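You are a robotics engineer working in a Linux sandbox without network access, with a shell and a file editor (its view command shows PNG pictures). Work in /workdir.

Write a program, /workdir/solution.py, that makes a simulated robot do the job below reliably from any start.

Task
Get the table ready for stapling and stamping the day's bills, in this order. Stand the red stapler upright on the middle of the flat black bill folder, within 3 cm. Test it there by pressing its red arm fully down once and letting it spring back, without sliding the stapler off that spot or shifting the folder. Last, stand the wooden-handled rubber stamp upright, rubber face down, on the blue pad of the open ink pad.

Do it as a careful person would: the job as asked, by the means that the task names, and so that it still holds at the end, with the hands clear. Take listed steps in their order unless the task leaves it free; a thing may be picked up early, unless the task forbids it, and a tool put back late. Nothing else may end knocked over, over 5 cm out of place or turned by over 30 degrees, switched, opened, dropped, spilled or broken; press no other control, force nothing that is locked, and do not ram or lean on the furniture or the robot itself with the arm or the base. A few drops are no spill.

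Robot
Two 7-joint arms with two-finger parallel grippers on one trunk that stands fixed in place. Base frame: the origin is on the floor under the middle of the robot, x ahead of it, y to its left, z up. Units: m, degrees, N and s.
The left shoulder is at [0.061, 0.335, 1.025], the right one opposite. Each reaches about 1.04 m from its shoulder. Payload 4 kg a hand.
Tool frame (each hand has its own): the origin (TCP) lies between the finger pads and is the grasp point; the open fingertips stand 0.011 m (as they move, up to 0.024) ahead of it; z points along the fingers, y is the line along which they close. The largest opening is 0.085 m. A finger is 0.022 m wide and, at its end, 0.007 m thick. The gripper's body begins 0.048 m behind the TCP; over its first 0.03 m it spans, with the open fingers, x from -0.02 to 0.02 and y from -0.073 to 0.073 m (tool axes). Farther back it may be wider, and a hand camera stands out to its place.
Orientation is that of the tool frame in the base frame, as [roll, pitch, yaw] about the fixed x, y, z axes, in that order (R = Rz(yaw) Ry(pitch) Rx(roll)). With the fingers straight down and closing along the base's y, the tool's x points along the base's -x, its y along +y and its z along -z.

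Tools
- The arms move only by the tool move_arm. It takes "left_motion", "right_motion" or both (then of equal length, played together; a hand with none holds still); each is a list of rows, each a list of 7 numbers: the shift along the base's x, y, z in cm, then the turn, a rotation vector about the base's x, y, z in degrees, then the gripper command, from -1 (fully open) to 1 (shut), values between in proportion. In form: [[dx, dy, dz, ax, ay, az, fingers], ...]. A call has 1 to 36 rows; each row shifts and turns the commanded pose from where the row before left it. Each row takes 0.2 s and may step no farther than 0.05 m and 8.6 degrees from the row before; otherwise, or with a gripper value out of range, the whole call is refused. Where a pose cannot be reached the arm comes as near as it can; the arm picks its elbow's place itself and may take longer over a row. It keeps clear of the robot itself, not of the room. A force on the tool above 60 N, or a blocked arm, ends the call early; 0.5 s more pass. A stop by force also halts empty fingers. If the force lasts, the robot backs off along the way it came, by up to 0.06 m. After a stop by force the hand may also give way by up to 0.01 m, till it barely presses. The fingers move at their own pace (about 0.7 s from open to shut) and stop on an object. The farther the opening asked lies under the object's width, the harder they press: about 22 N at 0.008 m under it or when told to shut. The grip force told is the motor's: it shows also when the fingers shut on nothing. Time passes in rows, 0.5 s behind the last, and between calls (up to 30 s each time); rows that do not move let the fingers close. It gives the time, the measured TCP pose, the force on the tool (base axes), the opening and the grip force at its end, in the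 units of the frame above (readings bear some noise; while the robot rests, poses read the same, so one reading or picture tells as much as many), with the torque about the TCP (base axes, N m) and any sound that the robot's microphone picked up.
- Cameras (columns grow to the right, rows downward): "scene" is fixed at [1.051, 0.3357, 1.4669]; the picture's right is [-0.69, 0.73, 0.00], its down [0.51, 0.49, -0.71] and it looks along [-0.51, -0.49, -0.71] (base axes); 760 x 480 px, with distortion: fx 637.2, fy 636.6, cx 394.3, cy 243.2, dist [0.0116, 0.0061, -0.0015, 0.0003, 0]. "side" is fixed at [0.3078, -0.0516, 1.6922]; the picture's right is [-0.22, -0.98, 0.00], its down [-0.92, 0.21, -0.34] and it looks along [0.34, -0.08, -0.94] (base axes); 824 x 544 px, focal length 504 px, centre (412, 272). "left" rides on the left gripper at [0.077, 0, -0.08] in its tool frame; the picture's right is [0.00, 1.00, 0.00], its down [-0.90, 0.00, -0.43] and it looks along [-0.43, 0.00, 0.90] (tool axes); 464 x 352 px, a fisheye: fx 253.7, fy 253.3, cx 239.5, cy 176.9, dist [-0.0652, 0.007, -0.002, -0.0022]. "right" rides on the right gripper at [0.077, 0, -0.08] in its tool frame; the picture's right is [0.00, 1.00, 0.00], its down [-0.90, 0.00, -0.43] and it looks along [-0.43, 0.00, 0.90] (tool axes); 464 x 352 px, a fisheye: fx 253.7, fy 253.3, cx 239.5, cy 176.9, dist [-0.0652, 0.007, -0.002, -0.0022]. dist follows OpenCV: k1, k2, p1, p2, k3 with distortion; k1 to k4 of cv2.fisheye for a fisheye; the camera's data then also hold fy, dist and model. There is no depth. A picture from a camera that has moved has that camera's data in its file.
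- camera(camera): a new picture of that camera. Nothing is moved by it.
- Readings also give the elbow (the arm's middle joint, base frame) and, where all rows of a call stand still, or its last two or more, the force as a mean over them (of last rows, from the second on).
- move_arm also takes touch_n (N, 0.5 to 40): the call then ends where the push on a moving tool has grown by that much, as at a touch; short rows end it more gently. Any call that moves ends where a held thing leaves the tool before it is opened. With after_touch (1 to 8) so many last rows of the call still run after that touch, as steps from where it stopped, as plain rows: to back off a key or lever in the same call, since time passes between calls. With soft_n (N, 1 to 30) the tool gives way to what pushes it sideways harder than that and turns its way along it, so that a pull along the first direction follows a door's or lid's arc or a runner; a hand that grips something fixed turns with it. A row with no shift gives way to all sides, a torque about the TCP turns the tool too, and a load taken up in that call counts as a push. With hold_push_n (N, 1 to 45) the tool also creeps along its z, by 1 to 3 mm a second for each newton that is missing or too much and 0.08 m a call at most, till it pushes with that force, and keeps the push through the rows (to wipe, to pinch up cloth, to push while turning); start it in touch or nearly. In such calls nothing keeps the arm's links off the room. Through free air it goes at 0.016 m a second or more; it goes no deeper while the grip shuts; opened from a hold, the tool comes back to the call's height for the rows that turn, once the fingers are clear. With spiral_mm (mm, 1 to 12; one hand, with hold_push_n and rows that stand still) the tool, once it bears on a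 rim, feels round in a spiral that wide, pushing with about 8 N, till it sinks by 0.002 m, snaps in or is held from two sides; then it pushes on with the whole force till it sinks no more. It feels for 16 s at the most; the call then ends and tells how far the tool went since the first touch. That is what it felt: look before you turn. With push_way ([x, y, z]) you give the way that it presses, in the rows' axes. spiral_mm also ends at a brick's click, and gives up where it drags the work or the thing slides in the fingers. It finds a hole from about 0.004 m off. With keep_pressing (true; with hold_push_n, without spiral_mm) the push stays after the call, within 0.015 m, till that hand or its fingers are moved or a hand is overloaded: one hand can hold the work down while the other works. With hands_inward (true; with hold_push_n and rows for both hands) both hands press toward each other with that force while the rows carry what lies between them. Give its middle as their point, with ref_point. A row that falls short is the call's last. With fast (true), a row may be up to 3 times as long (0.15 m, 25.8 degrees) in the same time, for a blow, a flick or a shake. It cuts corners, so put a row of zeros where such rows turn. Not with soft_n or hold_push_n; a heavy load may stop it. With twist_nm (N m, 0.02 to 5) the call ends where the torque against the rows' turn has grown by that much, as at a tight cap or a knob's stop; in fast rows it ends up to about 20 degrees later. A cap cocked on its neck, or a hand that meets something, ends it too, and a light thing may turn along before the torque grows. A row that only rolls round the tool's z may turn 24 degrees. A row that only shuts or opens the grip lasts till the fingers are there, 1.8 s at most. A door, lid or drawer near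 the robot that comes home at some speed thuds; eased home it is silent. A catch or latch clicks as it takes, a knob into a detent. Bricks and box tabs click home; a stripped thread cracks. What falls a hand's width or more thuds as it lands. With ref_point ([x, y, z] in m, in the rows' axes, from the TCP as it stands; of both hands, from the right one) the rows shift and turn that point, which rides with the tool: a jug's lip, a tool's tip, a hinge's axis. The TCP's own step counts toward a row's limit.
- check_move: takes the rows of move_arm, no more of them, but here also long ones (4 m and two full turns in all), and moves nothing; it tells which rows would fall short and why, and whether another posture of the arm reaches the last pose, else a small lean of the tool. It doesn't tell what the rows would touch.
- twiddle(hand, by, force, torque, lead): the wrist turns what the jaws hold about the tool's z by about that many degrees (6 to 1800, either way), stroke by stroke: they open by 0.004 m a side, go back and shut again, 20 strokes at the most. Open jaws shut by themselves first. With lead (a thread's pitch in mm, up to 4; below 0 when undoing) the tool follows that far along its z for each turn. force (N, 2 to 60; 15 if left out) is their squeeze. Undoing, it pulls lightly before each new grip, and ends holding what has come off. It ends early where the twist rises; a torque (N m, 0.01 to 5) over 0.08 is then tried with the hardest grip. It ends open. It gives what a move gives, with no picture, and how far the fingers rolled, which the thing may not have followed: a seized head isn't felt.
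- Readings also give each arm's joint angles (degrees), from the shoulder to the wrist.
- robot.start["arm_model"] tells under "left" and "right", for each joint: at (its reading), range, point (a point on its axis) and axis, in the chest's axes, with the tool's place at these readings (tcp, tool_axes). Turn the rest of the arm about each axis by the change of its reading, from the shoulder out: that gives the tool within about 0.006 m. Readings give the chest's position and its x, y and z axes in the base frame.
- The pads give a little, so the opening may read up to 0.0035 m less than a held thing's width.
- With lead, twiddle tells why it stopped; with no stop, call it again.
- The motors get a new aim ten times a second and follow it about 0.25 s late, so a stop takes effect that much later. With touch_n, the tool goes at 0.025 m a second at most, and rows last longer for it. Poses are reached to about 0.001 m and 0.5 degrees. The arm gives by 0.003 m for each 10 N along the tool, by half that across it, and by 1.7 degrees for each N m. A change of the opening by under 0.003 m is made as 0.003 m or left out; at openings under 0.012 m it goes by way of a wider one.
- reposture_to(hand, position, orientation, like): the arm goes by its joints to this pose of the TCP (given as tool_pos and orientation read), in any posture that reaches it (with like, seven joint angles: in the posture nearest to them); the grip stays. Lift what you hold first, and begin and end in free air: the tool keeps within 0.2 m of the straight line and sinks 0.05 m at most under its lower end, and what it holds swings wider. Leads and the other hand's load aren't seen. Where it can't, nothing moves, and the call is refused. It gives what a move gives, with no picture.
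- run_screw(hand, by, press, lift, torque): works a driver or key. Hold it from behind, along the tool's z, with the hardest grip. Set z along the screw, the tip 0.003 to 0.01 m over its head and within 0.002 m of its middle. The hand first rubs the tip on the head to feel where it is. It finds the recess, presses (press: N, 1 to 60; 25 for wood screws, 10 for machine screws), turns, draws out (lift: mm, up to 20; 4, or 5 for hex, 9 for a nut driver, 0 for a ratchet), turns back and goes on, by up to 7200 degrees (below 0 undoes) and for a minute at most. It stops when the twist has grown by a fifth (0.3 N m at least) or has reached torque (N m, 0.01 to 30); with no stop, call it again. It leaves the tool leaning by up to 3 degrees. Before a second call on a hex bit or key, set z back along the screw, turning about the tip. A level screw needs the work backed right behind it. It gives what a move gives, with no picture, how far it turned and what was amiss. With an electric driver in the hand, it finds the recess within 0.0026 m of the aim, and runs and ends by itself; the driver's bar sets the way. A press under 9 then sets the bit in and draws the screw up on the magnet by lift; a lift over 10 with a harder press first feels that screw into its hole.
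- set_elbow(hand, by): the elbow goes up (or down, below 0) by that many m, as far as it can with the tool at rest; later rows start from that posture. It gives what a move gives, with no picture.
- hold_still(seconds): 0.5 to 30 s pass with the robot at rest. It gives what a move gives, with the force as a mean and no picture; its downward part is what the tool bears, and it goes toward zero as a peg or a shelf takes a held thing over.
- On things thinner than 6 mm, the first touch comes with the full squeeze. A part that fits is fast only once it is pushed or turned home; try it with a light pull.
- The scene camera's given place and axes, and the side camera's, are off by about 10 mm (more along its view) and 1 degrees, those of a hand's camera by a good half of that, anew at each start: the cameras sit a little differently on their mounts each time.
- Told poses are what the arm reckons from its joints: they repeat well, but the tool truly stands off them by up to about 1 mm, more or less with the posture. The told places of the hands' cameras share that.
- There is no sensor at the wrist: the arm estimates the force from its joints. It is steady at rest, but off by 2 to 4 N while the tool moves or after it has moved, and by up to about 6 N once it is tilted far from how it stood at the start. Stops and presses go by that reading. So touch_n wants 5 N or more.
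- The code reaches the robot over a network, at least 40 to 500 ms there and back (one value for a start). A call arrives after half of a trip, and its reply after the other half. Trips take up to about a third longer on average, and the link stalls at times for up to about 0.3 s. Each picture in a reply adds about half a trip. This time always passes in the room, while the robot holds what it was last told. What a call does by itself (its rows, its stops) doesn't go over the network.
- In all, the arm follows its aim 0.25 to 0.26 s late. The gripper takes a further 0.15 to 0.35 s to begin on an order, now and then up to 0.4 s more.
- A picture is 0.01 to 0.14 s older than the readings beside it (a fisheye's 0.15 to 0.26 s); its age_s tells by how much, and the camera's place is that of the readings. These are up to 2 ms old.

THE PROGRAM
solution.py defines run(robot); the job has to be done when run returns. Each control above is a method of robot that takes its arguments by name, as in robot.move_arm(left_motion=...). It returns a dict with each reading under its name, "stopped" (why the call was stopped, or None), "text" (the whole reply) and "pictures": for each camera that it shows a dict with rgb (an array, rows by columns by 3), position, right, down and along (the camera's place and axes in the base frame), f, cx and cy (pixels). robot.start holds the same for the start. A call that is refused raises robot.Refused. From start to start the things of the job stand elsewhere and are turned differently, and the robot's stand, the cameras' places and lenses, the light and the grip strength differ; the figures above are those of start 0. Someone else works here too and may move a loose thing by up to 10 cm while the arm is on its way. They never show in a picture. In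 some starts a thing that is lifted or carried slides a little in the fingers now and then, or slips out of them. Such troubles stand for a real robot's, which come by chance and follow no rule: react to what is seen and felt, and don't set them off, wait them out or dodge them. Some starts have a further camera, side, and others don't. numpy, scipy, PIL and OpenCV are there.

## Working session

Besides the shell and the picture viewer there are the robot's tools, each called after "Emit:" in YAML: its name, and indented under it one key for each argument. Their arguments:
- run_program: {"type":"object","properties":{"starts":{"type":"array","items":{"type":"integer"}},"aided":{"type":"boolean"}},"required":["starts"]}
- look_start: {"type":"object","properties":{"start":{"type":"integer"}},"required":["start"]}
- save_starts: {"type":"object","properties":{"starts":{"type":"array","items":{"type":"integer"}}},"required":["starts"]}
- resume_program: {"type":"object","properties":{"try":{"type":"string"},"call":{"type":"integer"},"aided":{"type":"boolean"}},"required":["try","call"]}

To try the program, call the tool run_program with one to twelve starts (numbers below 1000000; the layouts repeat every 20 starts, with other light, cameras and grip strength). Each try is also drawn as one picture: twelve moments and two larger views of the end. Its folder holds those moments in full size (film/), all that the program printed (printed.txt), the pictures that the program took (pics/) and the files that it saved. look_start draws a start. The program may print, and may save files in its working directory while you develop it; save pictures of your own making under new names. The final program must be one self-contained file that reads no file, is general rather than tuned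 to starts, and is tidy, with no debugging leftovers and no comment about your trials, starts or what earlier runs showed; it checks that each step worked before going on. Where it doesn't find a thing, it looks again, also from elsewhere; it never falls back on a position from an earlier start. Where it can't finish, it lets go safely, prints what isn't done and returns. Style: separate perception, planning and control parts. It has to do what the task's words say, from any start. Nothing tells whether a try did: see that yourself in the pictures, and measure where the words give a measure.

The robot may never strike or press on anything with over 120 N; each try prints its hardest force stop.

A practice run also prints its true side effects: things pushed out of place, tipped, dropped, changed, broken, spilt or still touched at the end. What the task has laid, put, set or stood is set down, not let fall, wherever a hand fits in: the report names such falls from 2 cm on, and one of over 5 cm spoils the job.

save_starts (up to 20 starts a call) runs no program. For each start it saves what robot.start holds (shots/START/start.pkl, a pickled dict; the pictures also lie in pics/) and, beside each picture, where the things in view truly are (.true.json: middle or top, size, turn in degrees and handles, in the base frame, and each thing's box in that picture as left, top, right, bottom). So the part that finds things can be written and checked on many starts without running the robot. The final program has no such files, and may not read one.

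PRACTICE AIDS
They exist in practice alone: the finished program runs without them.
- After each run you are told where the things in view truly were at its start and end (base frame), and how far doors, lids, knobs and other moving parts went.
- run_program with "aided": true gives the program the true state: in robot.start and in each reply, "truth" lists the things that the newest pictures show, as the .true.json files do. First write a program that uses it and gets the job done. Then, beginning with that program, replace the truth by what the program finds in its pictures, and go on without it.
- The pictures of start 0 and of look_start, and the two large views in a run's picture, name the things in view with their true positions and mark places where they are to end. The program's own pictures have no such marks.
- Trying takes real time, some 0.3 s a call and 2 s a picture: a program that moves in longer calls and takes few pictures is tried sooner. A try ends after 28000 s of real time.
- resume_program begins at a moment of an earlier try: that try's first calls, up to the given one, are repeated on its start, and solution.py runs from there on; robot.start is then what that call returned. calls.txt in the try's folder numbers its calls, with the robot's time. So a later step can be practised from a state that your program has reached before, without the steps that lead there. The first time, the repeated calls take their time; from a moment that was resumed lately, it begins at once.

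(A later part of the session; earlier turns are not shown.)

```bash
    points = np.concatenate(points)
    return np.c_[points, np.full(len(points), 0.002)]


def clearance(poses, balls, boxes):
    """For each tool pose, the least gap between its balls and the boxes."""
    poses = np.asarray(poses)
    centres = np.einsum("...ij,bj->...bi", poses[..., :3, :3], balls[:, :3]) + poses[..., None, :3, 3]
    gaps = [(box.distance(centres) - balls[:, 3]).min(axis=-1) for box in boxes]
    return np.min(gaps + [np.ones(poses.shape[:-2])], axis=0)


class Arm:
    """The kinematics of one arm, to rehearse paths before they are played."""

    def __init__(self, start, side):
        model = start["arm_model"][side]
        chest = shift(*start["chest position"])
        chest[:3, :3] = np.transpose(start["chest axes"])
        tool = shift(*model["tcp"])
        tool[:3, :3] = Rotation.from_matrix(np.transpose(model["tool_axes"])).as_matrix()
        self.side, self.tool = side, chest @ tool
        self.at = np.radians(model["at"])
        self.limits = np.radians(np.array(model["range"]) + [5, -5])
        self.points = apply(chest, model["point"])
        self.axes = unit(np.array(model["axis"]) @ chest[:3, :3].T)
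        shoulder, elbow, wrist = self.points[[1, 3, 5]]
        self.shoulder, self.hand_length = shoulder, np.linalg.norm(self.tool[:3, 3] - wrist)
        self.reach = np.linalg.norm(elbow - shoulder) + np.linalg.norm(wrist - elbow)

    def slack(self, poses):
        """How much farther the arm could stretch at these tool poses."""
        wrist = poses[..., :3, 3] - self.hand_length * poses[..., :3, 2]
        return self.reach - np.linalg.norm(wrist - self.shoulder, axis=-1)

    def forward(self, joints):
        """The tool's pose, and each joint's place and axis."""
        moved, points, axes = np.eye(4), [], []
        for point, axis, angle in zip(self.points, self.axes, joints - self.at):
            points.append(apply(moved, point))
            axes.append(moved[:3, :3] @ axis)
            step = spin(axis * angle)
            step[:3, 3] = point - step[:3, :3] @ point
            moved = moved @ step
        return moved @ self.tool, np.array(points), np.array(axes)

    def follow(self, joints, path):
        """Follow a path with the least joint motion, as the robot does.

        Gives the last joint angles and points along the arm at each pose, or None if it can't.
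        """
        limbs = []
        tool, points, axes = self.forward(joints)
        for pose in path:
            before = joints
            for gain in (0.5, 1.0, 1.0):
                error = np.r_[pose[:3, 3] - tool[:3, 3], cv2.Rodrigues(pose[:3, :3] @ tool[:3, :3].T)[0].ravel()]
                jacobian = np.vstack([np.cross(axes, tool[:3, 3] - points).T, axes.T])
                joints = joints + gain * jacobian.T @ np.linalg.solve(jacobian @ jacobian.T + 1e-5 * np.eye(6), error)
                tool, points, axes = self.forward(joints)
            outside = (joints < np.minimum(self.limits[:, 0], before)) | (joints > np.maximum(self.limits[:, 1], before))
            if outside.any() or np.abs(joints - before).max() > 0.35 or np.linalg.norm(pose[:3, 3] - tool[:3, 3]) > 0.002:
                return None
            limbs.append(np.vstack([np.linspace(points[1], points[3], 5)[2:], np.linspace(points[3], points[5], 5)[1:]]))
        return joints, np.array(limbs)


@dataclass
class State:
    """A hand's tool pose and joint angles."""
    arm: Arm
    pose: np.ndarray
    joints: np.ndarray


@dataclass
class Move:
    path: list
    end: State


@dataclass
class Grip:
    """A way to take a thing: the tool's pose in the thing's frame."""
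    reach: np.ndarray       # as the open jaws come in
    hold: np.ndarray        # once the jaws have squared the thing
    cost: float


def stapler_grips():
    """Across the red shell, over the centre of weight.  Slightly askew grips are for the edge of reach."""
    grips = []
    for lean, flipped, skew, roll in product(range(-40, 41, 10), (False, True), (0, -10, 10), (0, -5, 5, -10, 10)):
        at_shell = shift(x=-0.003, z=0.044)
        square = leaning(0, lean, flipped) @ shift(z=0.003)
        grips.append(Grip(at_shell @ turn("z", skew) @ turn("x", roll) @ square, at_shell @ square,
                          0.012 * abs(lean) + 0.08 * abs(skew) + 0.12 * abs(roll)))
    return grips


def stamp_grips():
    """On the round knob, from any side."""
    grips = []
    for azimuth, lean, flipped in product(range(0, 360, 15), range(0, 51, 10), (False, True)):
        if lean or not flipped:
            pose = shift(*KNOB_MIDDLE) @ leaning(azimuth, lean, flipped)
            grips.append(Grip(pose, pose, 0.015 * lean))
    return grips


GRIPS = {STAPLER: stapler_grips(), STAMP: stamp_grips()}


class Planner:
    """Chooses hands, grips and paths that keep clear of everything the scene knows."""

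    def __init__(self, scene):
        self.scene = scene

    def obstacles(self, without=()):
        return [Box(box.pose, box.half + [0.004, 0.004, 0]) for box in self.scene.boxes(without)] + [TABLE]

    def rehearse(self, state, path, balls, margin, without=()):
        """The move along a path, if it keeps the margin (or all the room it begins with) everywhere."""
        boxes = self.obstacles(without)
        gaps = clearance([state.pose] + path, balls, boxes)
        if gaps.min() < min(margin, gaps[0] - 0.001) or state.arm.slack(np.array(path)).min() < 0.004:
            return None
        followed = state.arm.follow(state.joints, path)
        if followed is None:
            return None
        joints, limbs = followed
        gaps = np.min([box.distance(limbs).min(axis=1) for box in boxes], axis=0)
        return Move(path, State(state.arm, path[-1], joints)) if gaps.min() > min(0.07, gaps[0] - 0.001) else None

    def straight(self, state, end, opening, without=()):
        """A short straight move toward or away from a thing."""
        return self.rehearse(state, path_through([state.pose, end], 0.015), hand_balls(opening), 0.002, without)

    def travel(self, state, end, opening=OPEN):
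        """A move of the empty hand through free air."""
        start, balls = state.pose, hand_balls(opening)
        margin = min(0.025, float(clearance(end, balls, self.obstacles())) - 0.001)
        if margin < 0.005 or state.arm.slack(end) < 0.008:
            return None

        def raised(pose, height):
            return shift(z=max(0.0, TABLE_HEIGHT + height - pose[2, 3])) @ pose

        for height, inward, long_way in product((0, 0.22, 0.36), (0, 0.12), (False, True)):
            middle = between(start, end, 0.5, long_way)
            middle = raised(shift(*inward * unit(state.arm.shoulder - middle[:3, 3])[:2]) @ middle, height)
            routes = [[start, middle, end]]
            if height:
                routes.append([start, raised(start, height), middle, raised(end, height), end])
                routes.append([start, raised(start, height), middle, end])
            elif not inward and not long_way:
                routes = [[start, end]]
            for keys in routes:
                move = self.rehearse(state, path_through(keys, 0.035, 7.0), balls, margin)
                if move:
                    return move
        return None

    def first_travel(self, state, poses, tries=12, opening=OPEN):
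        """The move to the first of some poses that the hand can get to."""
        balls, boxes = hand_balls(opening), self.obstacles()
        poses = [pose for pose in poses if state.arm.slack(pose) > 0.015 and clearance(pose, balls, boxes) > 0.02]
        return next(filter(None, (self.travel(state, pose, opening) for pose in poses[:tries])), None)

    def park(self, state):
        """A move back and out to the side, where the hand is out of the other one's way."""
        x, y, _ = state.arm.shoulder
        spots = [shift(x + ahead, y + np.sign(y) * 0.15, TABLE_HEIGHT + 0.38) for ahead in (0.33, 0.42)]
        return self.first_travel(state, [spot @ leaning(azimuth, 0) for azimuth in (0, 90, -90, 180) for spot in spots])

    def viewpoint(self, state, point, distance, unlike=()):
        """A move to where the hand's camera sees a point, turned well away from the given headings."""
        tall = self.scene.boxes(without=JOB_KINDS)
        around = point + 0.05 * np.array([(1, 1, 0), (1, -1, 0), (-1, 1, 0), (-1, -1, 0)])
        options = []
        for azimuth, lean, flipped, nearer in product(range(0, 360, 20), range(0, 41, 10), (False, True), (0, 0.05)):
            pose = backed(shift(*point) @ leaning(azimuth, lean, flipped), distance - nearer)
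            eye = apply(pose, CAMERA_IN_TOOL)
            if (lean or not flipped) and not any(box.hides(eye, around).any() for box in tall):
                likeness = sum(max(0.0, 90 - abs(wrap(heading(pose) - other))) for other in unlike)
                swing = np.degrees(np.linalg.norm(rotvec_between(state.pose, pose)))
                options.append((2 * lean + 0.3 * swing + 2 * likeness + 400 * nearer, pose))
        return self.first_travel(state, [pose for _, pose in sorted(options, key=lambda option: option[0])], tries=25)

    def goals(self, kind, base):
        """Poses in which a thing stands on the middle of its base, each with a cost."""
        pose = self.scene.things[base].pose
        if kind is STAPLER:
            yaws = range(0, 360, 15)
            return [(pose @ shift(z=FOLDER_THICKNESS) @ turn("z", yaw), 0.003 * abs(wrap(yaw - 90, 180))) for yaw in yaws]
        return [(pose @ shift(z=PAD_HEIGHT) @ turn("z", yaw + off), 0.06 * abs(off))
                for yaw in (0, 180) for off in (0, -5, 5, -10, 10)]

    def over_table(self, points, without=()):
        """Whether points lie amid the things, and so surely over the table."""
        corners = np.concatenate([box.corners() for kind, thing in self.scene.things.items()
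                                  if kind is not TREE and kind not in without for box in thing.boxes()[-1:]])
        hull = cv2.convexHull(corners[:, :2].astype(np.float32))
        return np.array([cv2.pointPolygonTest(hull, (float(x), float(y)), False) >= 0 for x, y, *_ in points])

    def spare_spots(self, kind, near):
        """Free places on the table to put a thing down and take it anew, each with a cost."""
        room = np.linalg.norm(kind.bulk[0].half[:2]) + 0.015
        grid = np.array([(near[0] + dx, near[1] + dy, TABLE_HEIGHT + 0.005)
                         for dx, dy in product(np.arange(-0.3, 0.31, 0.03), repeat=2)])
        gaps = np.min([box.distance(grid) for box in self.scene.boxes(without=(kind,))], axis=0)
        spots = grid[(gaps > room) & self.over_table(grid)]
        spots = sorted(spots, key=lambda spot: np.linalg.norm(spot - near))[:8]
        return [(shift(x, y, TABLE_HEIGHT) @ turn("z", yaw), 3 * np.hypot(x - near[0], y - near[1]))
                for x, y, _ in spots for yaw in range(0, 360, 30)]

    def lift(self, state, kind, held):
        """The straight lift of a thing just taken; `held` is its pose in the tool frame."""
        upright_height = apply(np.linalg.inv(held), np.zeros(3))[2]
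        rise = max(TABLE_HEIGHT + CARRY_HEIGHT + upright_height - state.pose[2, 3], 0.01)
        path = path_through([state.pose, shift(z=rise) @ state.pose], 0.01)
        return self.rehearse(state, path, hand_balls(KNOB_WIDTH), 0.002, without=(kind,))

    def carry(self, state, kind, held, goal):
        """A low move of a held thing to just over its goal: straight, else round or over what is in the way."""
        start = state.pose
        end = shift(z=TABLE_HEIGHT + CARRY_HEIGHT - goal[2, 3]) @ goal @ np.linalg.inv(held)
        balls = np.vstack([hand_balls(KNOB_WIDTH), load_balls(kind, held)])
        margin = min(0.012, float(clearance(end, balls, self.obstacles(without=(kind,)))) - 0.001)
        if margin < 0.003:
            return None
        sideways = unit(np.cross([0, 0, 1], end[:3, 3] - start[:3, 3]))
        detours = product((0, -0.03, 0.03, -0.06, 0.06, -0.1, 0.1, -0.15, 0.15), (0.5, 0.25, 0.75))
        for long_way in (False, True):
            routes = [] if long_way else [[start, end]]
            for aside, share in detours:
                middle = shift(*aside * sideways) @ between(start, end, share, long_way)
                if (aside or long_way) and self.over_table([middle[:3, 3]])[0]:
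                    routes.append([start, middle, end])
            for rise in (0.035, 0.06, 0.125):
                keys = [start, between(start, end, 0.5, long_way), end]
                routes.append([start] + [shift(z=rise) @ key for key in keys] + [end])
            for keys in routes:
                move = self.rehearse(state, path_through(keys, 0.018, 5.0), balls, margin, without=(kind,))
                if move:
                    return move
            detours = [(0, 0.5)]
        return None

    def put_down(self, state, kind, held, goal):
        """The carry to a goal, if the hand can then also set the thing down and back away."""
        place = goal @ np.linalg.inv(held)
        carry = self.carry(state, kind, held, goal)
        lower = carry and self.straight(carry.end, place, APPROACH_OPENING, without=(kind,))
        leave = lower and self.straight(lower.end, backed(place), APPROACH_OPENING, without=(kind,))
        return carry if leave else None

    def _strain(self, arm, poses, kind):
        """A cost for working at tool poses near the end of reach or close to things; infinite where it can't."""
        boxes = self.obstacles(without=(kind, FOLDER, PAD))[:-1]
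        slack = np.minimum(arm.slack(poses), arm.slack(poses @ shift(z=-HOVER)))
        gaps = np.minimum(clearance(poses, hand_balls(APPROACH_OPENING), boxes),
                          clearance(poses @ shift(z=-HOVER), hand_balls(OPEN), boxes) - 0.005)
        cost = 25 * np.maximum(0.055 - slack, 0) + 30 * np.maximum(0.04 - gaps, 0)
        return np.where((slack > 0.012) & (gaps > 0.004), cost, np.inf)

    def best_carry(self, state, kind, held, goals):
        """The carry to the best of some goals for a thing in the hand, and that goal."""
        places = np.array([goal for goal, _ in goals]) @ np.linalg.inv(held)
        swings = np.array([np.linalg.norm(rotvec_between(state.pose, place)) for place in places])
        costs = self._strain(state.arm, places, kind) + [cost for _, cost in goals] + 0.3 * swings
        for index in np.argsort(costs)[:min(12, np.isfinite(costs).sum())]:
            carry = self.put_down(state, kind, held, goals[index][0])
            if carry:
                return carry, goals[index][0]
        return None, None

    def transfer(self, states, kind, goals):
        """The best grip, and the move to hover over it, from which a thing can be brought to one of the goals.

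        `states` lists the hands, the preferred one first.
        """
        thing, grips = self.scene.things[kind], GRIPS[kind]
        picks = thing.pose @ np.array([grip.reach for grip in grips])
        places = np.array([goal for goal, _ in goals])[:, None] @ np.array([grip.hold for grip in grips])
        turning = np.arccos(np.clip((np.einsum("gij,kgij->kg", picks[:, :3, :3], places[..., :3, :3]) - 1) / 2, -1, 1))
        fits = (clearance(picks, BODY_BALLS, thing.boxes()) > -0.001) & (picks[:, 2, 2] < -0.55)
        costs = []
        for rank, state in enumerate(states):
            reaching = [np.linalg.norm(rotvec_between(state.pose, pick)) for pick in picks]
            per_goal = self._strain(state.arm, places, kind) + 0.3 * turning + [[cost] for _, cost in goals]
            costs.append(per_goal.min(axis=0) + self._strain(state.arm, picks, kind) + np.where(fits, 0, np.inf)
                         + [grip.cost for grip in grips] + 0.12 * np.array(reaching) + 0.6 * rank)
        costs = np.array(costs)
        for index in np.argsort(costs, axis=None)[:min(40, np.isfinite(costs).sum())]:
            hand, number = np.unravel_index(index, costs.shape)
            grip, held = grips[number], np.linalg.inv(grips[number].hold)
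            approach = self.travel(states[hand], backed(picks[number]))
            descend = approach and self.straight(approach.end, picks[number], APPROACH_OPENING, without=(kind,))
            lift = descend and self.lift(descend.end, kind, held)
            if lift and self.best_carry(lift.end, kind, held, goals)[0]:
                return grip, approach
        return None, None

    def press(self, state):
        """The move to hover over the stapler's nose, and the tool pose at which shut fingers touch it."""
        stapler = self.scene.things[STAPLER]
        spot = apply(stapler.pose, STAPLER_PRESS_SPOT)
        options = []
        for lean, azimuth, flipped in product((0, 10, 20, 30), range(0, 360, 45), (False, True)):
            pose = shift(*spot) @ leaning(heading(stapler.pose) + azimuth, lean, flipped) @ shift(z=-fingertip_reach(0))
            pose = shift(z=0.011 * np.sin(np.radians(lean))) @ pose
            cost = self._strain(state.arm, pose, STAPLER) + 0.05 * lean + 0.3 * (azimuth % 90 > 0)
            options.append((cost + 0.3 * np.linalg.norm(rotvec_between(state.pose, pose)), pose))
        for cost, pose in sorted(options, key=lambda option: option[0])[:20]:
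            approach = np.isfinite(cost) and self.travel(state, backed(pose))
            if approach and self.straight(approach.end, shift(z=-0.018) @ pose, 0.0, without=(STAPLER,)):
                return approach, pose
        return None, None


E
cat > src/e_control.py <<'E'
# =============================================================================
# Control
# =============================================================================

class Setback(Exception):
    """A step did not work; the job may take it up again."""


class Hand:
    """Plays moves on one arm and reads its senses."""

    def __init__(self, robot, side):
        self.robot, self.side = robot, side
        self.arm = Arm(robot.start, side)
        self.reading = robot.start
        self.asked_opening = OPEN

    @property
    def pose(self):
        pose = shift(*self.reading[f"{self.side}_tool_pos"])
        pose[:3, :3] = Rotation.from_euler("xyz", self.reading[f"{self.side}_orientation"], degrees=True).as_matrix()
        return pose

    @property
    def state(self):
        return State(self.arm, self.pose, np.radians(self.reading[f"{self.side}_joint angles"]))

    @property
    def opening(self):
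        return self.reading[f"{self.side}_width"]

    @property
    def upward_force(self):
        return self.reading[f"{self.side}_contact_force"][2]

    def _play(self, steps, **options):
        """Play rows of shifts and turns (radians).  Gives the reason if the robot stopped early."""
        fingers = 1 - 2 * self.asked_opening / OPEN
        rows = [[*map(float, 100 * step[:3]), *map(float, np.degrees(step[3:])), fingers] for step in np.asarray(steps)]
        for first in range(0, len(rows), 36):
            try:
                self.reading = self.robot.move_arm(**{f"{self.side}_motion": rows[first:first + 36]}, **options)
            except self.robot.Refused as refusal:
                raise Setback(f"a move was refused: {refusal}") from refusal
            if self.reading["stopped"]:
                return self.reading["stopped"]
        return None

    def _steps(self, path):
        poses = [self.pose, *path]
        return [np.r_[end[:3, 3] - start[:3, 3], rotvec_between(start, end)] for start, end in zip(poses, poses[1:])]

    def follow(self, path):
        """Go along a path and check that the hand got to its end."""
        stopped = self._play(self._steps(path) + [np.zeros(6)])
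        if stopped or np.linalg.norm(self.pose[:3, 3] - path[-1][:3, 3]) > 0.012:
            raise Setback(f"the {self.side} hand did not finish a move: {stopped or 'it fell short'}")

    def feel_toward(self, end, stride, force=6.0):
        """Go straight toward a pose until something is touched.  Gives whether something was."""
        last_touch = None
        while self._play(self._steps(path_through([self.pose, end], stride)), touch_n=force):
            if "left the tool" in self.reading["stopped"]:
                raise Setback("the thing slipped out of the fingers")
            # The force reading is noisy in motion, so a touch counts when it repeats at the same place.
            if last_touch is not None and np.linalg.norm(self.pose[:3, 3] - last_touch) < 0.002:
                return True
            last_touch, stride = self.pose[:3, 3], 0.0015
        return False

    def nudge(self, offset):
        """Shift the commanded pose a little, then rest so that the force reads steady."""
        return self._play([np.r_[offset, 0, 0, 0]] + [np.zeros(6)] * 2)

    def set_opening(self, opening):
        if opening != self.asked_opening:
            self.asked_opening = opening
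            self._play([np.zeros(6)])

    def view(self, mount):
        picture = self.robot.camera(camera=self.side)["pictures"][self.side]
        return View(picture, mount, self.pose, self.opening)

    def set_down(self, place):
        """Lower the held thing until it stands, let go and back away."""
        self.feel_toward(shift(z=-0.005) @ place, 0.002, force=5.0)
        if self.pose[2, 3] > place[2, 3] + 0.009:
            raise Setback("the thing met something above its place")
        self.let_go()

    def let_go(self):
        self.set_opening(APPROACH_OPENING)
        self.follow(path_through([self.pose, backed(self.pose)], 0.015))
        self.set_opening(OPEN)

    def press_stapler(self, stapler, touch):
        """Push the stapler's arm down along its arc till it bottoms out, then let it up.

        `touch` is the tool pose at which the fingers meet the arm.  Gives how far the arm went down.
        """
        lever = STAPLER_PRESS_SPOT - STAPLER_HINGE
        arc = np.array([stapler[:3, :3] @ (apply(turn("y", angle), lever) - lever)
                        for angle in np.linspace(0, STAPLER_STROKE, 5)])
        stroke, stride = -arc[-1, 2], 0.003
        if self.feel_toward(shift(z=0.004) @ touch, 0.01):
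            raise Setback("the fingers met something above the stapler")
        self.nudge(np.zeros(3))
        idle_force, ordered, depth = self.upward_force, 0.0, touch[2, 3] - self.pose[2, 3]
        while depth < stroke + 0.008 and self.upward_force - idle_force < 50:
            aim = touch[:2, 3] + [np.interp(depth + 0.001, -arc[:, 2], arc[:, axis]) for axis in (0, 1)]
            stopped = self.nudge(np.r_[np.clip(0.7 * (aim - self.pose[:2, 3]), -0.001, 0.001), -stride])
            ordered, before, depth = ordered + stride, depth, touch[2, 3] - self.pose[2, 3]
            if stopped or (depth > 0.6 * stroke and depth - before < 0.25 * stride):
                break
        force = self.upward_force - idle_force
        back = np.r_[-0.8 * arc[-1, :2], ordered, 0, 0, 0]
        self._play([back / 10] * 10)
        self.follow(path_through([self.pose, backed(touch)], 0.015))
        return depth / stroke, force


E
cat > src/f_job.py <<'E'
# =============================================================================
# The job
# =============================================================================

GRIP_WIDTHS = {STAPLER: 0.0355, STAMP: KNOB_WIDTH}


class Job:
    """Runs the steps in order, checks each, and takes a step up again after a setback."""

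    def __init__(self, robot):
        self.robot = robot
        self.scene = Scene()
        self.planner = Planner(self.scene)
        self.hands = [Hand(robot, side) for side in ("left", "right")]      # the working hand comes first
        self.parked = set()
        self.load = None            # the kind in the working hand, with its pose in the tool frame
        self.disturbed = set()      # kinds that may have tipped over

    @property
    def hand(self):
        return self.hands[0]

    # ---- moving about ----

    def go(self, move, purpose):
        if move is None:
            raise Setback(f"there is no clear way {purpose}")
        self.hand.follow(move.path)

    def work_with(self, side):
        """Make a hand the working one and move the other out of its way."""
        self.hands.sort(key=lambda hand: hand.side != side)
        idle = self.hands[1]
        if idle.side not in self.parked:
            move = self.planner.park(idle.state)
            if move is None:
                raise Setback(f"the {idle.side} hand can't get out of the way")
            idle.follow(move.path)
        self.parked = {idle.side}

    # ---- looking ----

    def look(self):
        view = self.hand.view(self.scene.mounts[self.hand.side])
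        return self.scene.update(view, self.hand.side, tipped=self.disturbed)

    def study(self, kind, distance=0.24):
        """Look at a thing from above, from other sides if need be, and search the table if it isn't there."""
        headings = []
        for attempt in range(4):
            if kind not in self.scene.things or attempt == 2:
                self.search_table([kind])
            move = self.planner.viewpoint(self.hand.state, self.scene.things[kind].pose[:3, 3], distance, headings)
            self.go(move, f"to look at the {kind.name}")
            headings.append(heading(self.hand.pose))
            if kind in self.look() and self.scene.things[kind].shown > 0.55:
                return
        raise Setback(f"the {kind.name} is not clearly seen")

    def search_table(self, kinds):
        """Find things anew, with the fixed cameras and with the working hand high over the table."""
        fixed = [name for name in self.robot.start["pictures"] if name not in self.scene.mounts]
        others = [thing.pose[:3, 3] for kind, thing in self.scene.things.items() if kind in JOB_KINDS]
        middle = np.mean(others, axis=0) if others else WORK_AREA.pose[:3, 3]
        views, headings = [], []
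        for offset in ((0, 0, 0), (-0.15, 0, 0), (0.15, 0, 0), (0, 0.15, 0), (0, -0.15, 0)):
            move = self.planner.viewpoint(self.hand.state, middle + offset, 0.37, headings[-1:])
            if move is None:
                continue
            self.hand.follow(move.path)
            headings.append(heading(self.hand.pose))
            views.append(self.hand.view(self.scene.mounts[self.hand.side]))
            fixed_views = [View(self.robot.camera(camera=name)["pictures"][name]) for name in fixed]
            self.scene.survey(views + fixed_views, kinds, tipped=bool(self.disturbed))
            if all(kind in self.scene.things for kind in kinds):
                return
        missing = " and the ".join(kind.name for kind in kinds if kind not in self.scene.things)
        raise Setback(f"the {missing} can't be found")

    def calibrate_hand(self, kind):
        """Look at a thing from different sides, so that the camera's mount can be worked out."""
        headings = [heading(self.hand.pose)]
        while not self.scene.is_calibrated(self.hand.side) and len(headings) < 4:
            move = self.planner.viewpoint(self.hand.state, self.scene.things[kind].pose[:3, 3], 0.18, headings)
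            self.go(move, f"to look at the {kind.name}")
            headings.append(heading(self.hand.pose))
            self.look()

    def first_survey(self):
        start = self.robot.start
        hands = {hand.side: hand for hand in self.hands}
        views = [View(picture, tool=hands[name].pose if name in hands else None)
                 for name, picture in start["pictures"].items()]
        self.scene.survey(views, (TREE, DISPENSER) + JOB_KINDS)

    # ---- picking and placing ----

    def plan_transfer(self, kind, base):
        """A grip that brings the thing onto its base, or else to a spot from where it can be taken anew."""
        states = [hand.state for hand in self.hands]
        grip, approach = self.planner.transfer(states, kind, self.planner.goals(kind, base))
        if grip is None:
            grip, approach = self.planner.transfer(states, kind, self.waypoints(kind, base))
        if grip is None:
            raise Setback(f"no hand can reach the {kind.name}")
        return grip, approach

    def waypoints(self, kind, base):
        place = (self.scene.things[kind].pose[:3, 3] + self.scene.things[base].pose[:3, 3]) / 2
        return self.planner.spare_spots(kind, place - [0.1, 0, 0])

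    def hover_over(self, kind, base):
        """Bring the best hand over a thing, following it if it gets moved.  Gives the grip."""
        prepared = set()
        for _ in range(7):
            grip, approach = self.plan_transfer(kind, base)
            side = approach.end.arm.side
            self.work_with(side)
            if side not in prepared:
                prepared.add(side)
                self.study(base)
                self.study(kind)
                self.calibrate_hand(kind)
                continue
            self.hand.follow(approach.path)
            planned = self.scene.things[kind].pose
            if kind not in self.look():
                self.study(kind)
                continue
            found = self.scene.things[kind].pose
            if apart(planned, found) < 0.012 and np.linalg.norm(rotvec_between(planned, found)) < np.radians(8):
                return grip
        raise Setback(f"the {kind.name} does not stay where it was seen")

    def pick_up(self, kind, base):
        grip = self.hover_over(kind, base)
        hand, thing = self.hand, self.scene.things[kind]
        target = thing.pose @ grip.reach
        hand.set_opening(APPROACH_OPENING)
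        hand.follow(path_through([hand.pose, backed(target)]))
        self.disturbed.add(kind)
        if hand.feel_toward(target, 0.005):
            raise Setback(f"the fingers met something on the way to the {kind.name}")
        between_fingers = settle(hand.view(self.scene.mounts[hand.side]), thing, reaches=(0.006, 0.003, 0.002))
        if between_fingers.fit < 0.35 or apart(between_fingers.pose, thing.pose) > 0.006:
            raise Setback(f"the {kind.name} is not between the fingers")
        hand.set_opening(0.0)
        if abs(hand.opening - GRIP_WIDTHS[kind]) > 0.006:
            raise Setback(f"the grip on the {kind.name} is {1000 * hand.opening:.0f} mm wide")
        self.load = kind, np.linalg.inv(grip.hold)
        self.go(self.planner.lift(hand.state, *self.load), f"to lift the {kind.name}")

    def check_load(self):
        """See how the held thing sits in the fingers now.  Gives the other kinds that the picture shows."""
        (kind, held), hand = self.load, self.hand
        if hand.opening < GRIP_WIDTHS[kind] - 0.015:
            raise Setback(f"the {kind.name} slipped out of the fingers")
        view = hand.view(self.scene.mounts[hand.side])
        thing = self.scene.find_in_hand(view, kind, hand.pose @ held)
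        if thing.fit > 0.4:
            self.load = kind, np.linalg.inv(hand.pose) @ thing.pose
        self.scene.things[kind] = Thing(kind, hand.pose @ self.load[1])
        return self.scene.update(view, hand.side, skip=(kind,))

    def bring_to(self, kind, base):
        """Carry the held thing over its base, following the base if it gets moved, and set it down."""
        self.check_load()
        for _ in range(5):
            carry, goal = self.planner.best_carry(self.hand.state, *self.load, self.planner.goals(kind, base))
            if carry is None:
                return self.set_aside(self.waypoints(kind, base))
            on_base = np.linalg.inv(self.scene.things[base].pose) @ goal
            self.hand.follow(carry.path)
            if base not in self.check_load():
                raise Setback(f"the {base.name} is not under the {kind.name}")
            goal, thing = self.scene.things[base].pose @ on_base, self.scene.things[kind]
            if apart(thing.pose, goal) < 0.008 and np.linalg.norm(rotvec_between(thing.pose, goal)) < np.radians(6):
                return self.set_down(goal)
        raise Setback(f"the {kind.name} does not stay over the {base.name}")

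    def set_down(self, goal):
        kind, held = self.load
        place = goal @ np.linalg.inv(held)
        self.hand.follow(path_through([self.hand.pose, shift(z=0.014) @ place], 0.006, 2.0))
        self.hand.set_down(place)
        self.scene.things[kind], self.load = Thing(kind, goal), None

    def set_aside(self, spots):
        carry, goal = self.planner.best_carry(self.hand.state, *self.load, spots)
        self.go(carry, "to put the thing aside")
        self.check_load()
        self.set_down(goal)

    def recover(self):
        """After a setback: put down what is held, open the hand and lift it clear."""
        hand = self.hand
        if self.load is not None:
            kind, held = self.load
            self.scene.things[kind] = Thing(kind, hand.pose @ held)
            if hand.opening > GRIP_WIDTHS[kind] - 0.015:
                try:
                    self.set_aside(self.planner.spare_spots(kind, hand.pose[:3, 3]))
                except Setback:
                    hand.feel_toward(shift(z=TABLE_HEIGHT + 0.02 - hand.pose[2, 3]) @ hand.pose, 0.003)
            self.scene.things[kind].pose[2, 3] = self.scene.level_under(kind, self.scene.things[kind].pose[:3, 3])
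            self.load = None
        if hand.pose[2, 3] < TABLE_HEIGHT + 0.12:
            hand.let_go()
        hand.set_opening(OPEN)

    # ---- the steps ----

    def stands_on(self, kind, base):
        """Whether the thing was last seen upright and well placed on its base."""
        thing, under = self.scene.things[kind], self.scene.things[base]
        if not thing.upright:
            return False
        if kind is STAPLER:
            return apart(thing.pose, under.pose) < 0.018
        foot = apply(np.linalg.inv(under.pose), thing.boxes()[0].corners())
        return bool((np.abs(foot[:, :2]) < [0.048, 0.029]).all())

    def confirm(self, kind, base):
        """Look whether the thing stands on its base."""
        seen = self.look()
        for unseen in {kind, base} - set(seen):
            self.study(unseen)
        return self.stands_on(kind, base)

    def stand(self, kind, base):
        """Pick a thing up and stand it on its base, unless it is there already."""
        missing = [wanted for wanted in (kind, base) if wanted not in self.scene.things]
        if missing:
            self.work_with(self.hand.side)
            self.search_table(missing)
        if kind in self.disturbed and self.confirm(kind, base):
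            return
        self.pick_up(kind, base)
        self.bring_to(kind, base)
        if not self.confirm(kind, base):
            raise Setback(f"the {kind.name} does not stand well on the {base.name} yet")

    def place_stapler(self):
        self.stand(STAPLER, FOLDER)

    def test_stapler(self):
        self.stand(STAPLER, FOLDER)
        approach, touch = self.planner.press(self.hand.state)
        self.go(approach, "to the stapler's arm")
        planned = self.scene.things[STAPLER].pose
        if not self.confirm(STAPLER, FOLDER) or apart(self.hand.pose, backed(touch)) > 0.01:
            raise Setback("the stapler has to be looked at again")
        stapler = self.scene.things[STAPLER].pose
        if apart(stapler, planned) > 0.01 or abs(wrap(heading(stapler) - heading(planned))) > 10:
            raise Setback("the stapler has moved")
        touch = stapler @ np.linalg.inv(planned) @ touch
        self.hand.set_opening(0.0)
        share, force = self.hand.press_stapler(stapler, touch)
        self.hand.set_opening(OPEN)
        if not 0.75 < share < 1.4 or force < 3:
            raise Setback(f"the stapler's arm went down by {share:.0%} of its stroke, under {force:.0f} N")

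    def place_stamp(self):
        self.stand(STAMP, PAD)

    def persist(self, step, tries=7):
        for _ in range(tries):
            try:
                step()
                return True
            except Setback as setback:
                print(f"Setback: {setback}.")
            try:
                self.recover()
            except Setback as setback:
                print(f"While backing off: {setback}.")
        return False

    def run(self):
        steps = [("standing the stapler on the folder", self.place_stapler),
                 ("testing the stapler", self.test_stapler),
                 ("checking the stapler's place", self.place_stapler),
                 ("standing the stamp on the ink pad", self.place_stamp)]
        self.first_survey()
        while steps and self.persist(steps[0][1]):
            steps.pop(0)
        move = self.planner.park(self.hand.state)
        if move:
            self.persist(lambda: self.hand.follow(move.path), tries=1)
        print("Not done: " + "; ".join(name for name, _ in steps) + "." if steps else "The job is done.")


def run(robot):
    Job(robot).run()
E
./build.sh; cat > dev/test_survey.py <<'E'
import sys,time; sys.path[:0]=['.','dev']
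from test_detect import *
class Fake:
    def __init__(s,st): s.start=st
def one(a):
    i,side=a
    s,th=load(i)
    if not side: s['pictures'].pop('side',None)
    j=Job(Fake(s)); t0=time.time(); j.first_survey(); o=f'{i} side={side} {time.time()-t0:.1f}s'; bad=False
    for k in KINDS:
        t=j.scene.things.get(k)
        if NAME[k] not in th: continue
        if t is None: o+=f' {k.name}:NONE'; bad=True; continue
        T=truth(th,k); e=apart(t.pose,T)*1e3; y=wrap(heading(t.pose)-heading(T),k.period if k is not DISPENSER else 90)
        o+=f' {k.name}:{e:.0f}/{y:.0f}'; bad|=e>30 or (abs(y)>15 and k.crisp)
    return bad,o
if __name__=='__main__':
    R=Pool(2).map(one,[(i,sd) for i in range(int(sys.argv[1]),int(sys.argv[2])) for sd in map(int,sys.argv[3])])
    for b,o in R:
        if b: print(o)
    print(sum(b for b,o in R),'of',len(R))
E
export OMP_NUM_THREADS=1 OPENBLAS_NUM_THREADS=1; time python3 dev/test_survey.py 0 60 0
```

```text
0 side=0 4.9s stapler:15/-1 bill folder:4/0 stamp:NONE ink pad:24/-1 potted tree:19/0 napkin dispenser:13/4
2 side=0 4.9s stapler:10/0 bill folder:4/-0 stamp:29/4 ink pad:21/-0 potted tree:33/0 napkin dispenser:17/4
10 side=0 5.4s stapler:9/-1 bill folder:NONE stamp:6/-0 ink pad:9/-1 potted tree:16/0 napkin dispenser:5/-6
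11 side=0 5.6s stapler:6/0 bill folder:7/0 stamp:NONE ink pad:5/-0 potted tree:21/0 napkin dispenser:15/-26
14 side=0 6.0s stapler:29/2 bill folder:3/0 stamp:34/-0 ink pad:31/1 potted tree:23/0 napkin dispenser:19/14
15 side=0 4.5s stapler:1/-1 bill folder:5/-1 stamp:15/4 ink pad:5/-1 potted tree:43/0 napkin dispenser:14/-6
19 side=0 5.4s stapler:8/-0 bill folder:NONE stamp:7/0 ink pad:6/-0 potted tree:6/0 napkin dispenser:13/4
21 side=0 4.9s stapler:4/-1 bill folder:3/0 stamp:NONE ink pad:8/-1 napkin dispenser:99/-11
26 side=0 5.2s stapler:5/-166 bill folder:2/-1 stamp:6/-5 ink pad:7/-0 potted tree:30/-5 napkin dispenser:85/19
28 side=0 5.3s stapler:5/0 bill folder:7/-1 stamp:NONE ink pad:9/2 potted tree:14/0 napkin dispenser:5/4
31 side=0 5.4s stapler:6/-1 bill folder:4/-0 stamp:5/1 ink pad:5/-0 potted tree:55/0 napkin dispenser:13/-6
34 side=0 4.4s stapler:4/0 bill folder:7/0 stamp:NONE ink pad:4/1 potted tree:15/0 napkin dispenser:70/-6
36 side=0 5.2s stapler:10/170 bill folder:5/0 stamp:14/3 ink pad:10/0 potted tree:16/0 napkin dispenser:9/4
40 side=0 6.2s stapler:1/-0 bill folder:8/-0 stamp:13/-5 ink pad:7/-1 potted tree:1/0 napkin dispenser:48/4
46 side=0 5.1s stapler:14/2 bill folder:5/1 stamp:11/4 ink pad:14/1 potted tree:18/-5 napkin dispenser:103/-21
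51 side=0 4.9s stapler:20/-0 bill folder:19/-1 stamp:13/2 ink pad:23/0 potted tree:NONE napkin dispenser:14/4
54 side=0 4.8s stapler:22/-1 bill folder:8/-0 stamp:29/7 ink pad:23/0 potted tree:43/0 napkin dispenser:72/14
55 side=0 4.9s stapler:3/-1 bill folder:6/-1 stamp:8/0 ink pad:7/-0 potted tree:NONE napkin dispenser:11/4
57 side=0 4.8s stapler:5/0 bill folder:NONE stamp:7/1 ink pad:6/1 potted tree:5/0 napkin dispenser:9/4
19 of 60
real	2m46.064s
user	5m3.234s
sys	0m7.284s
```

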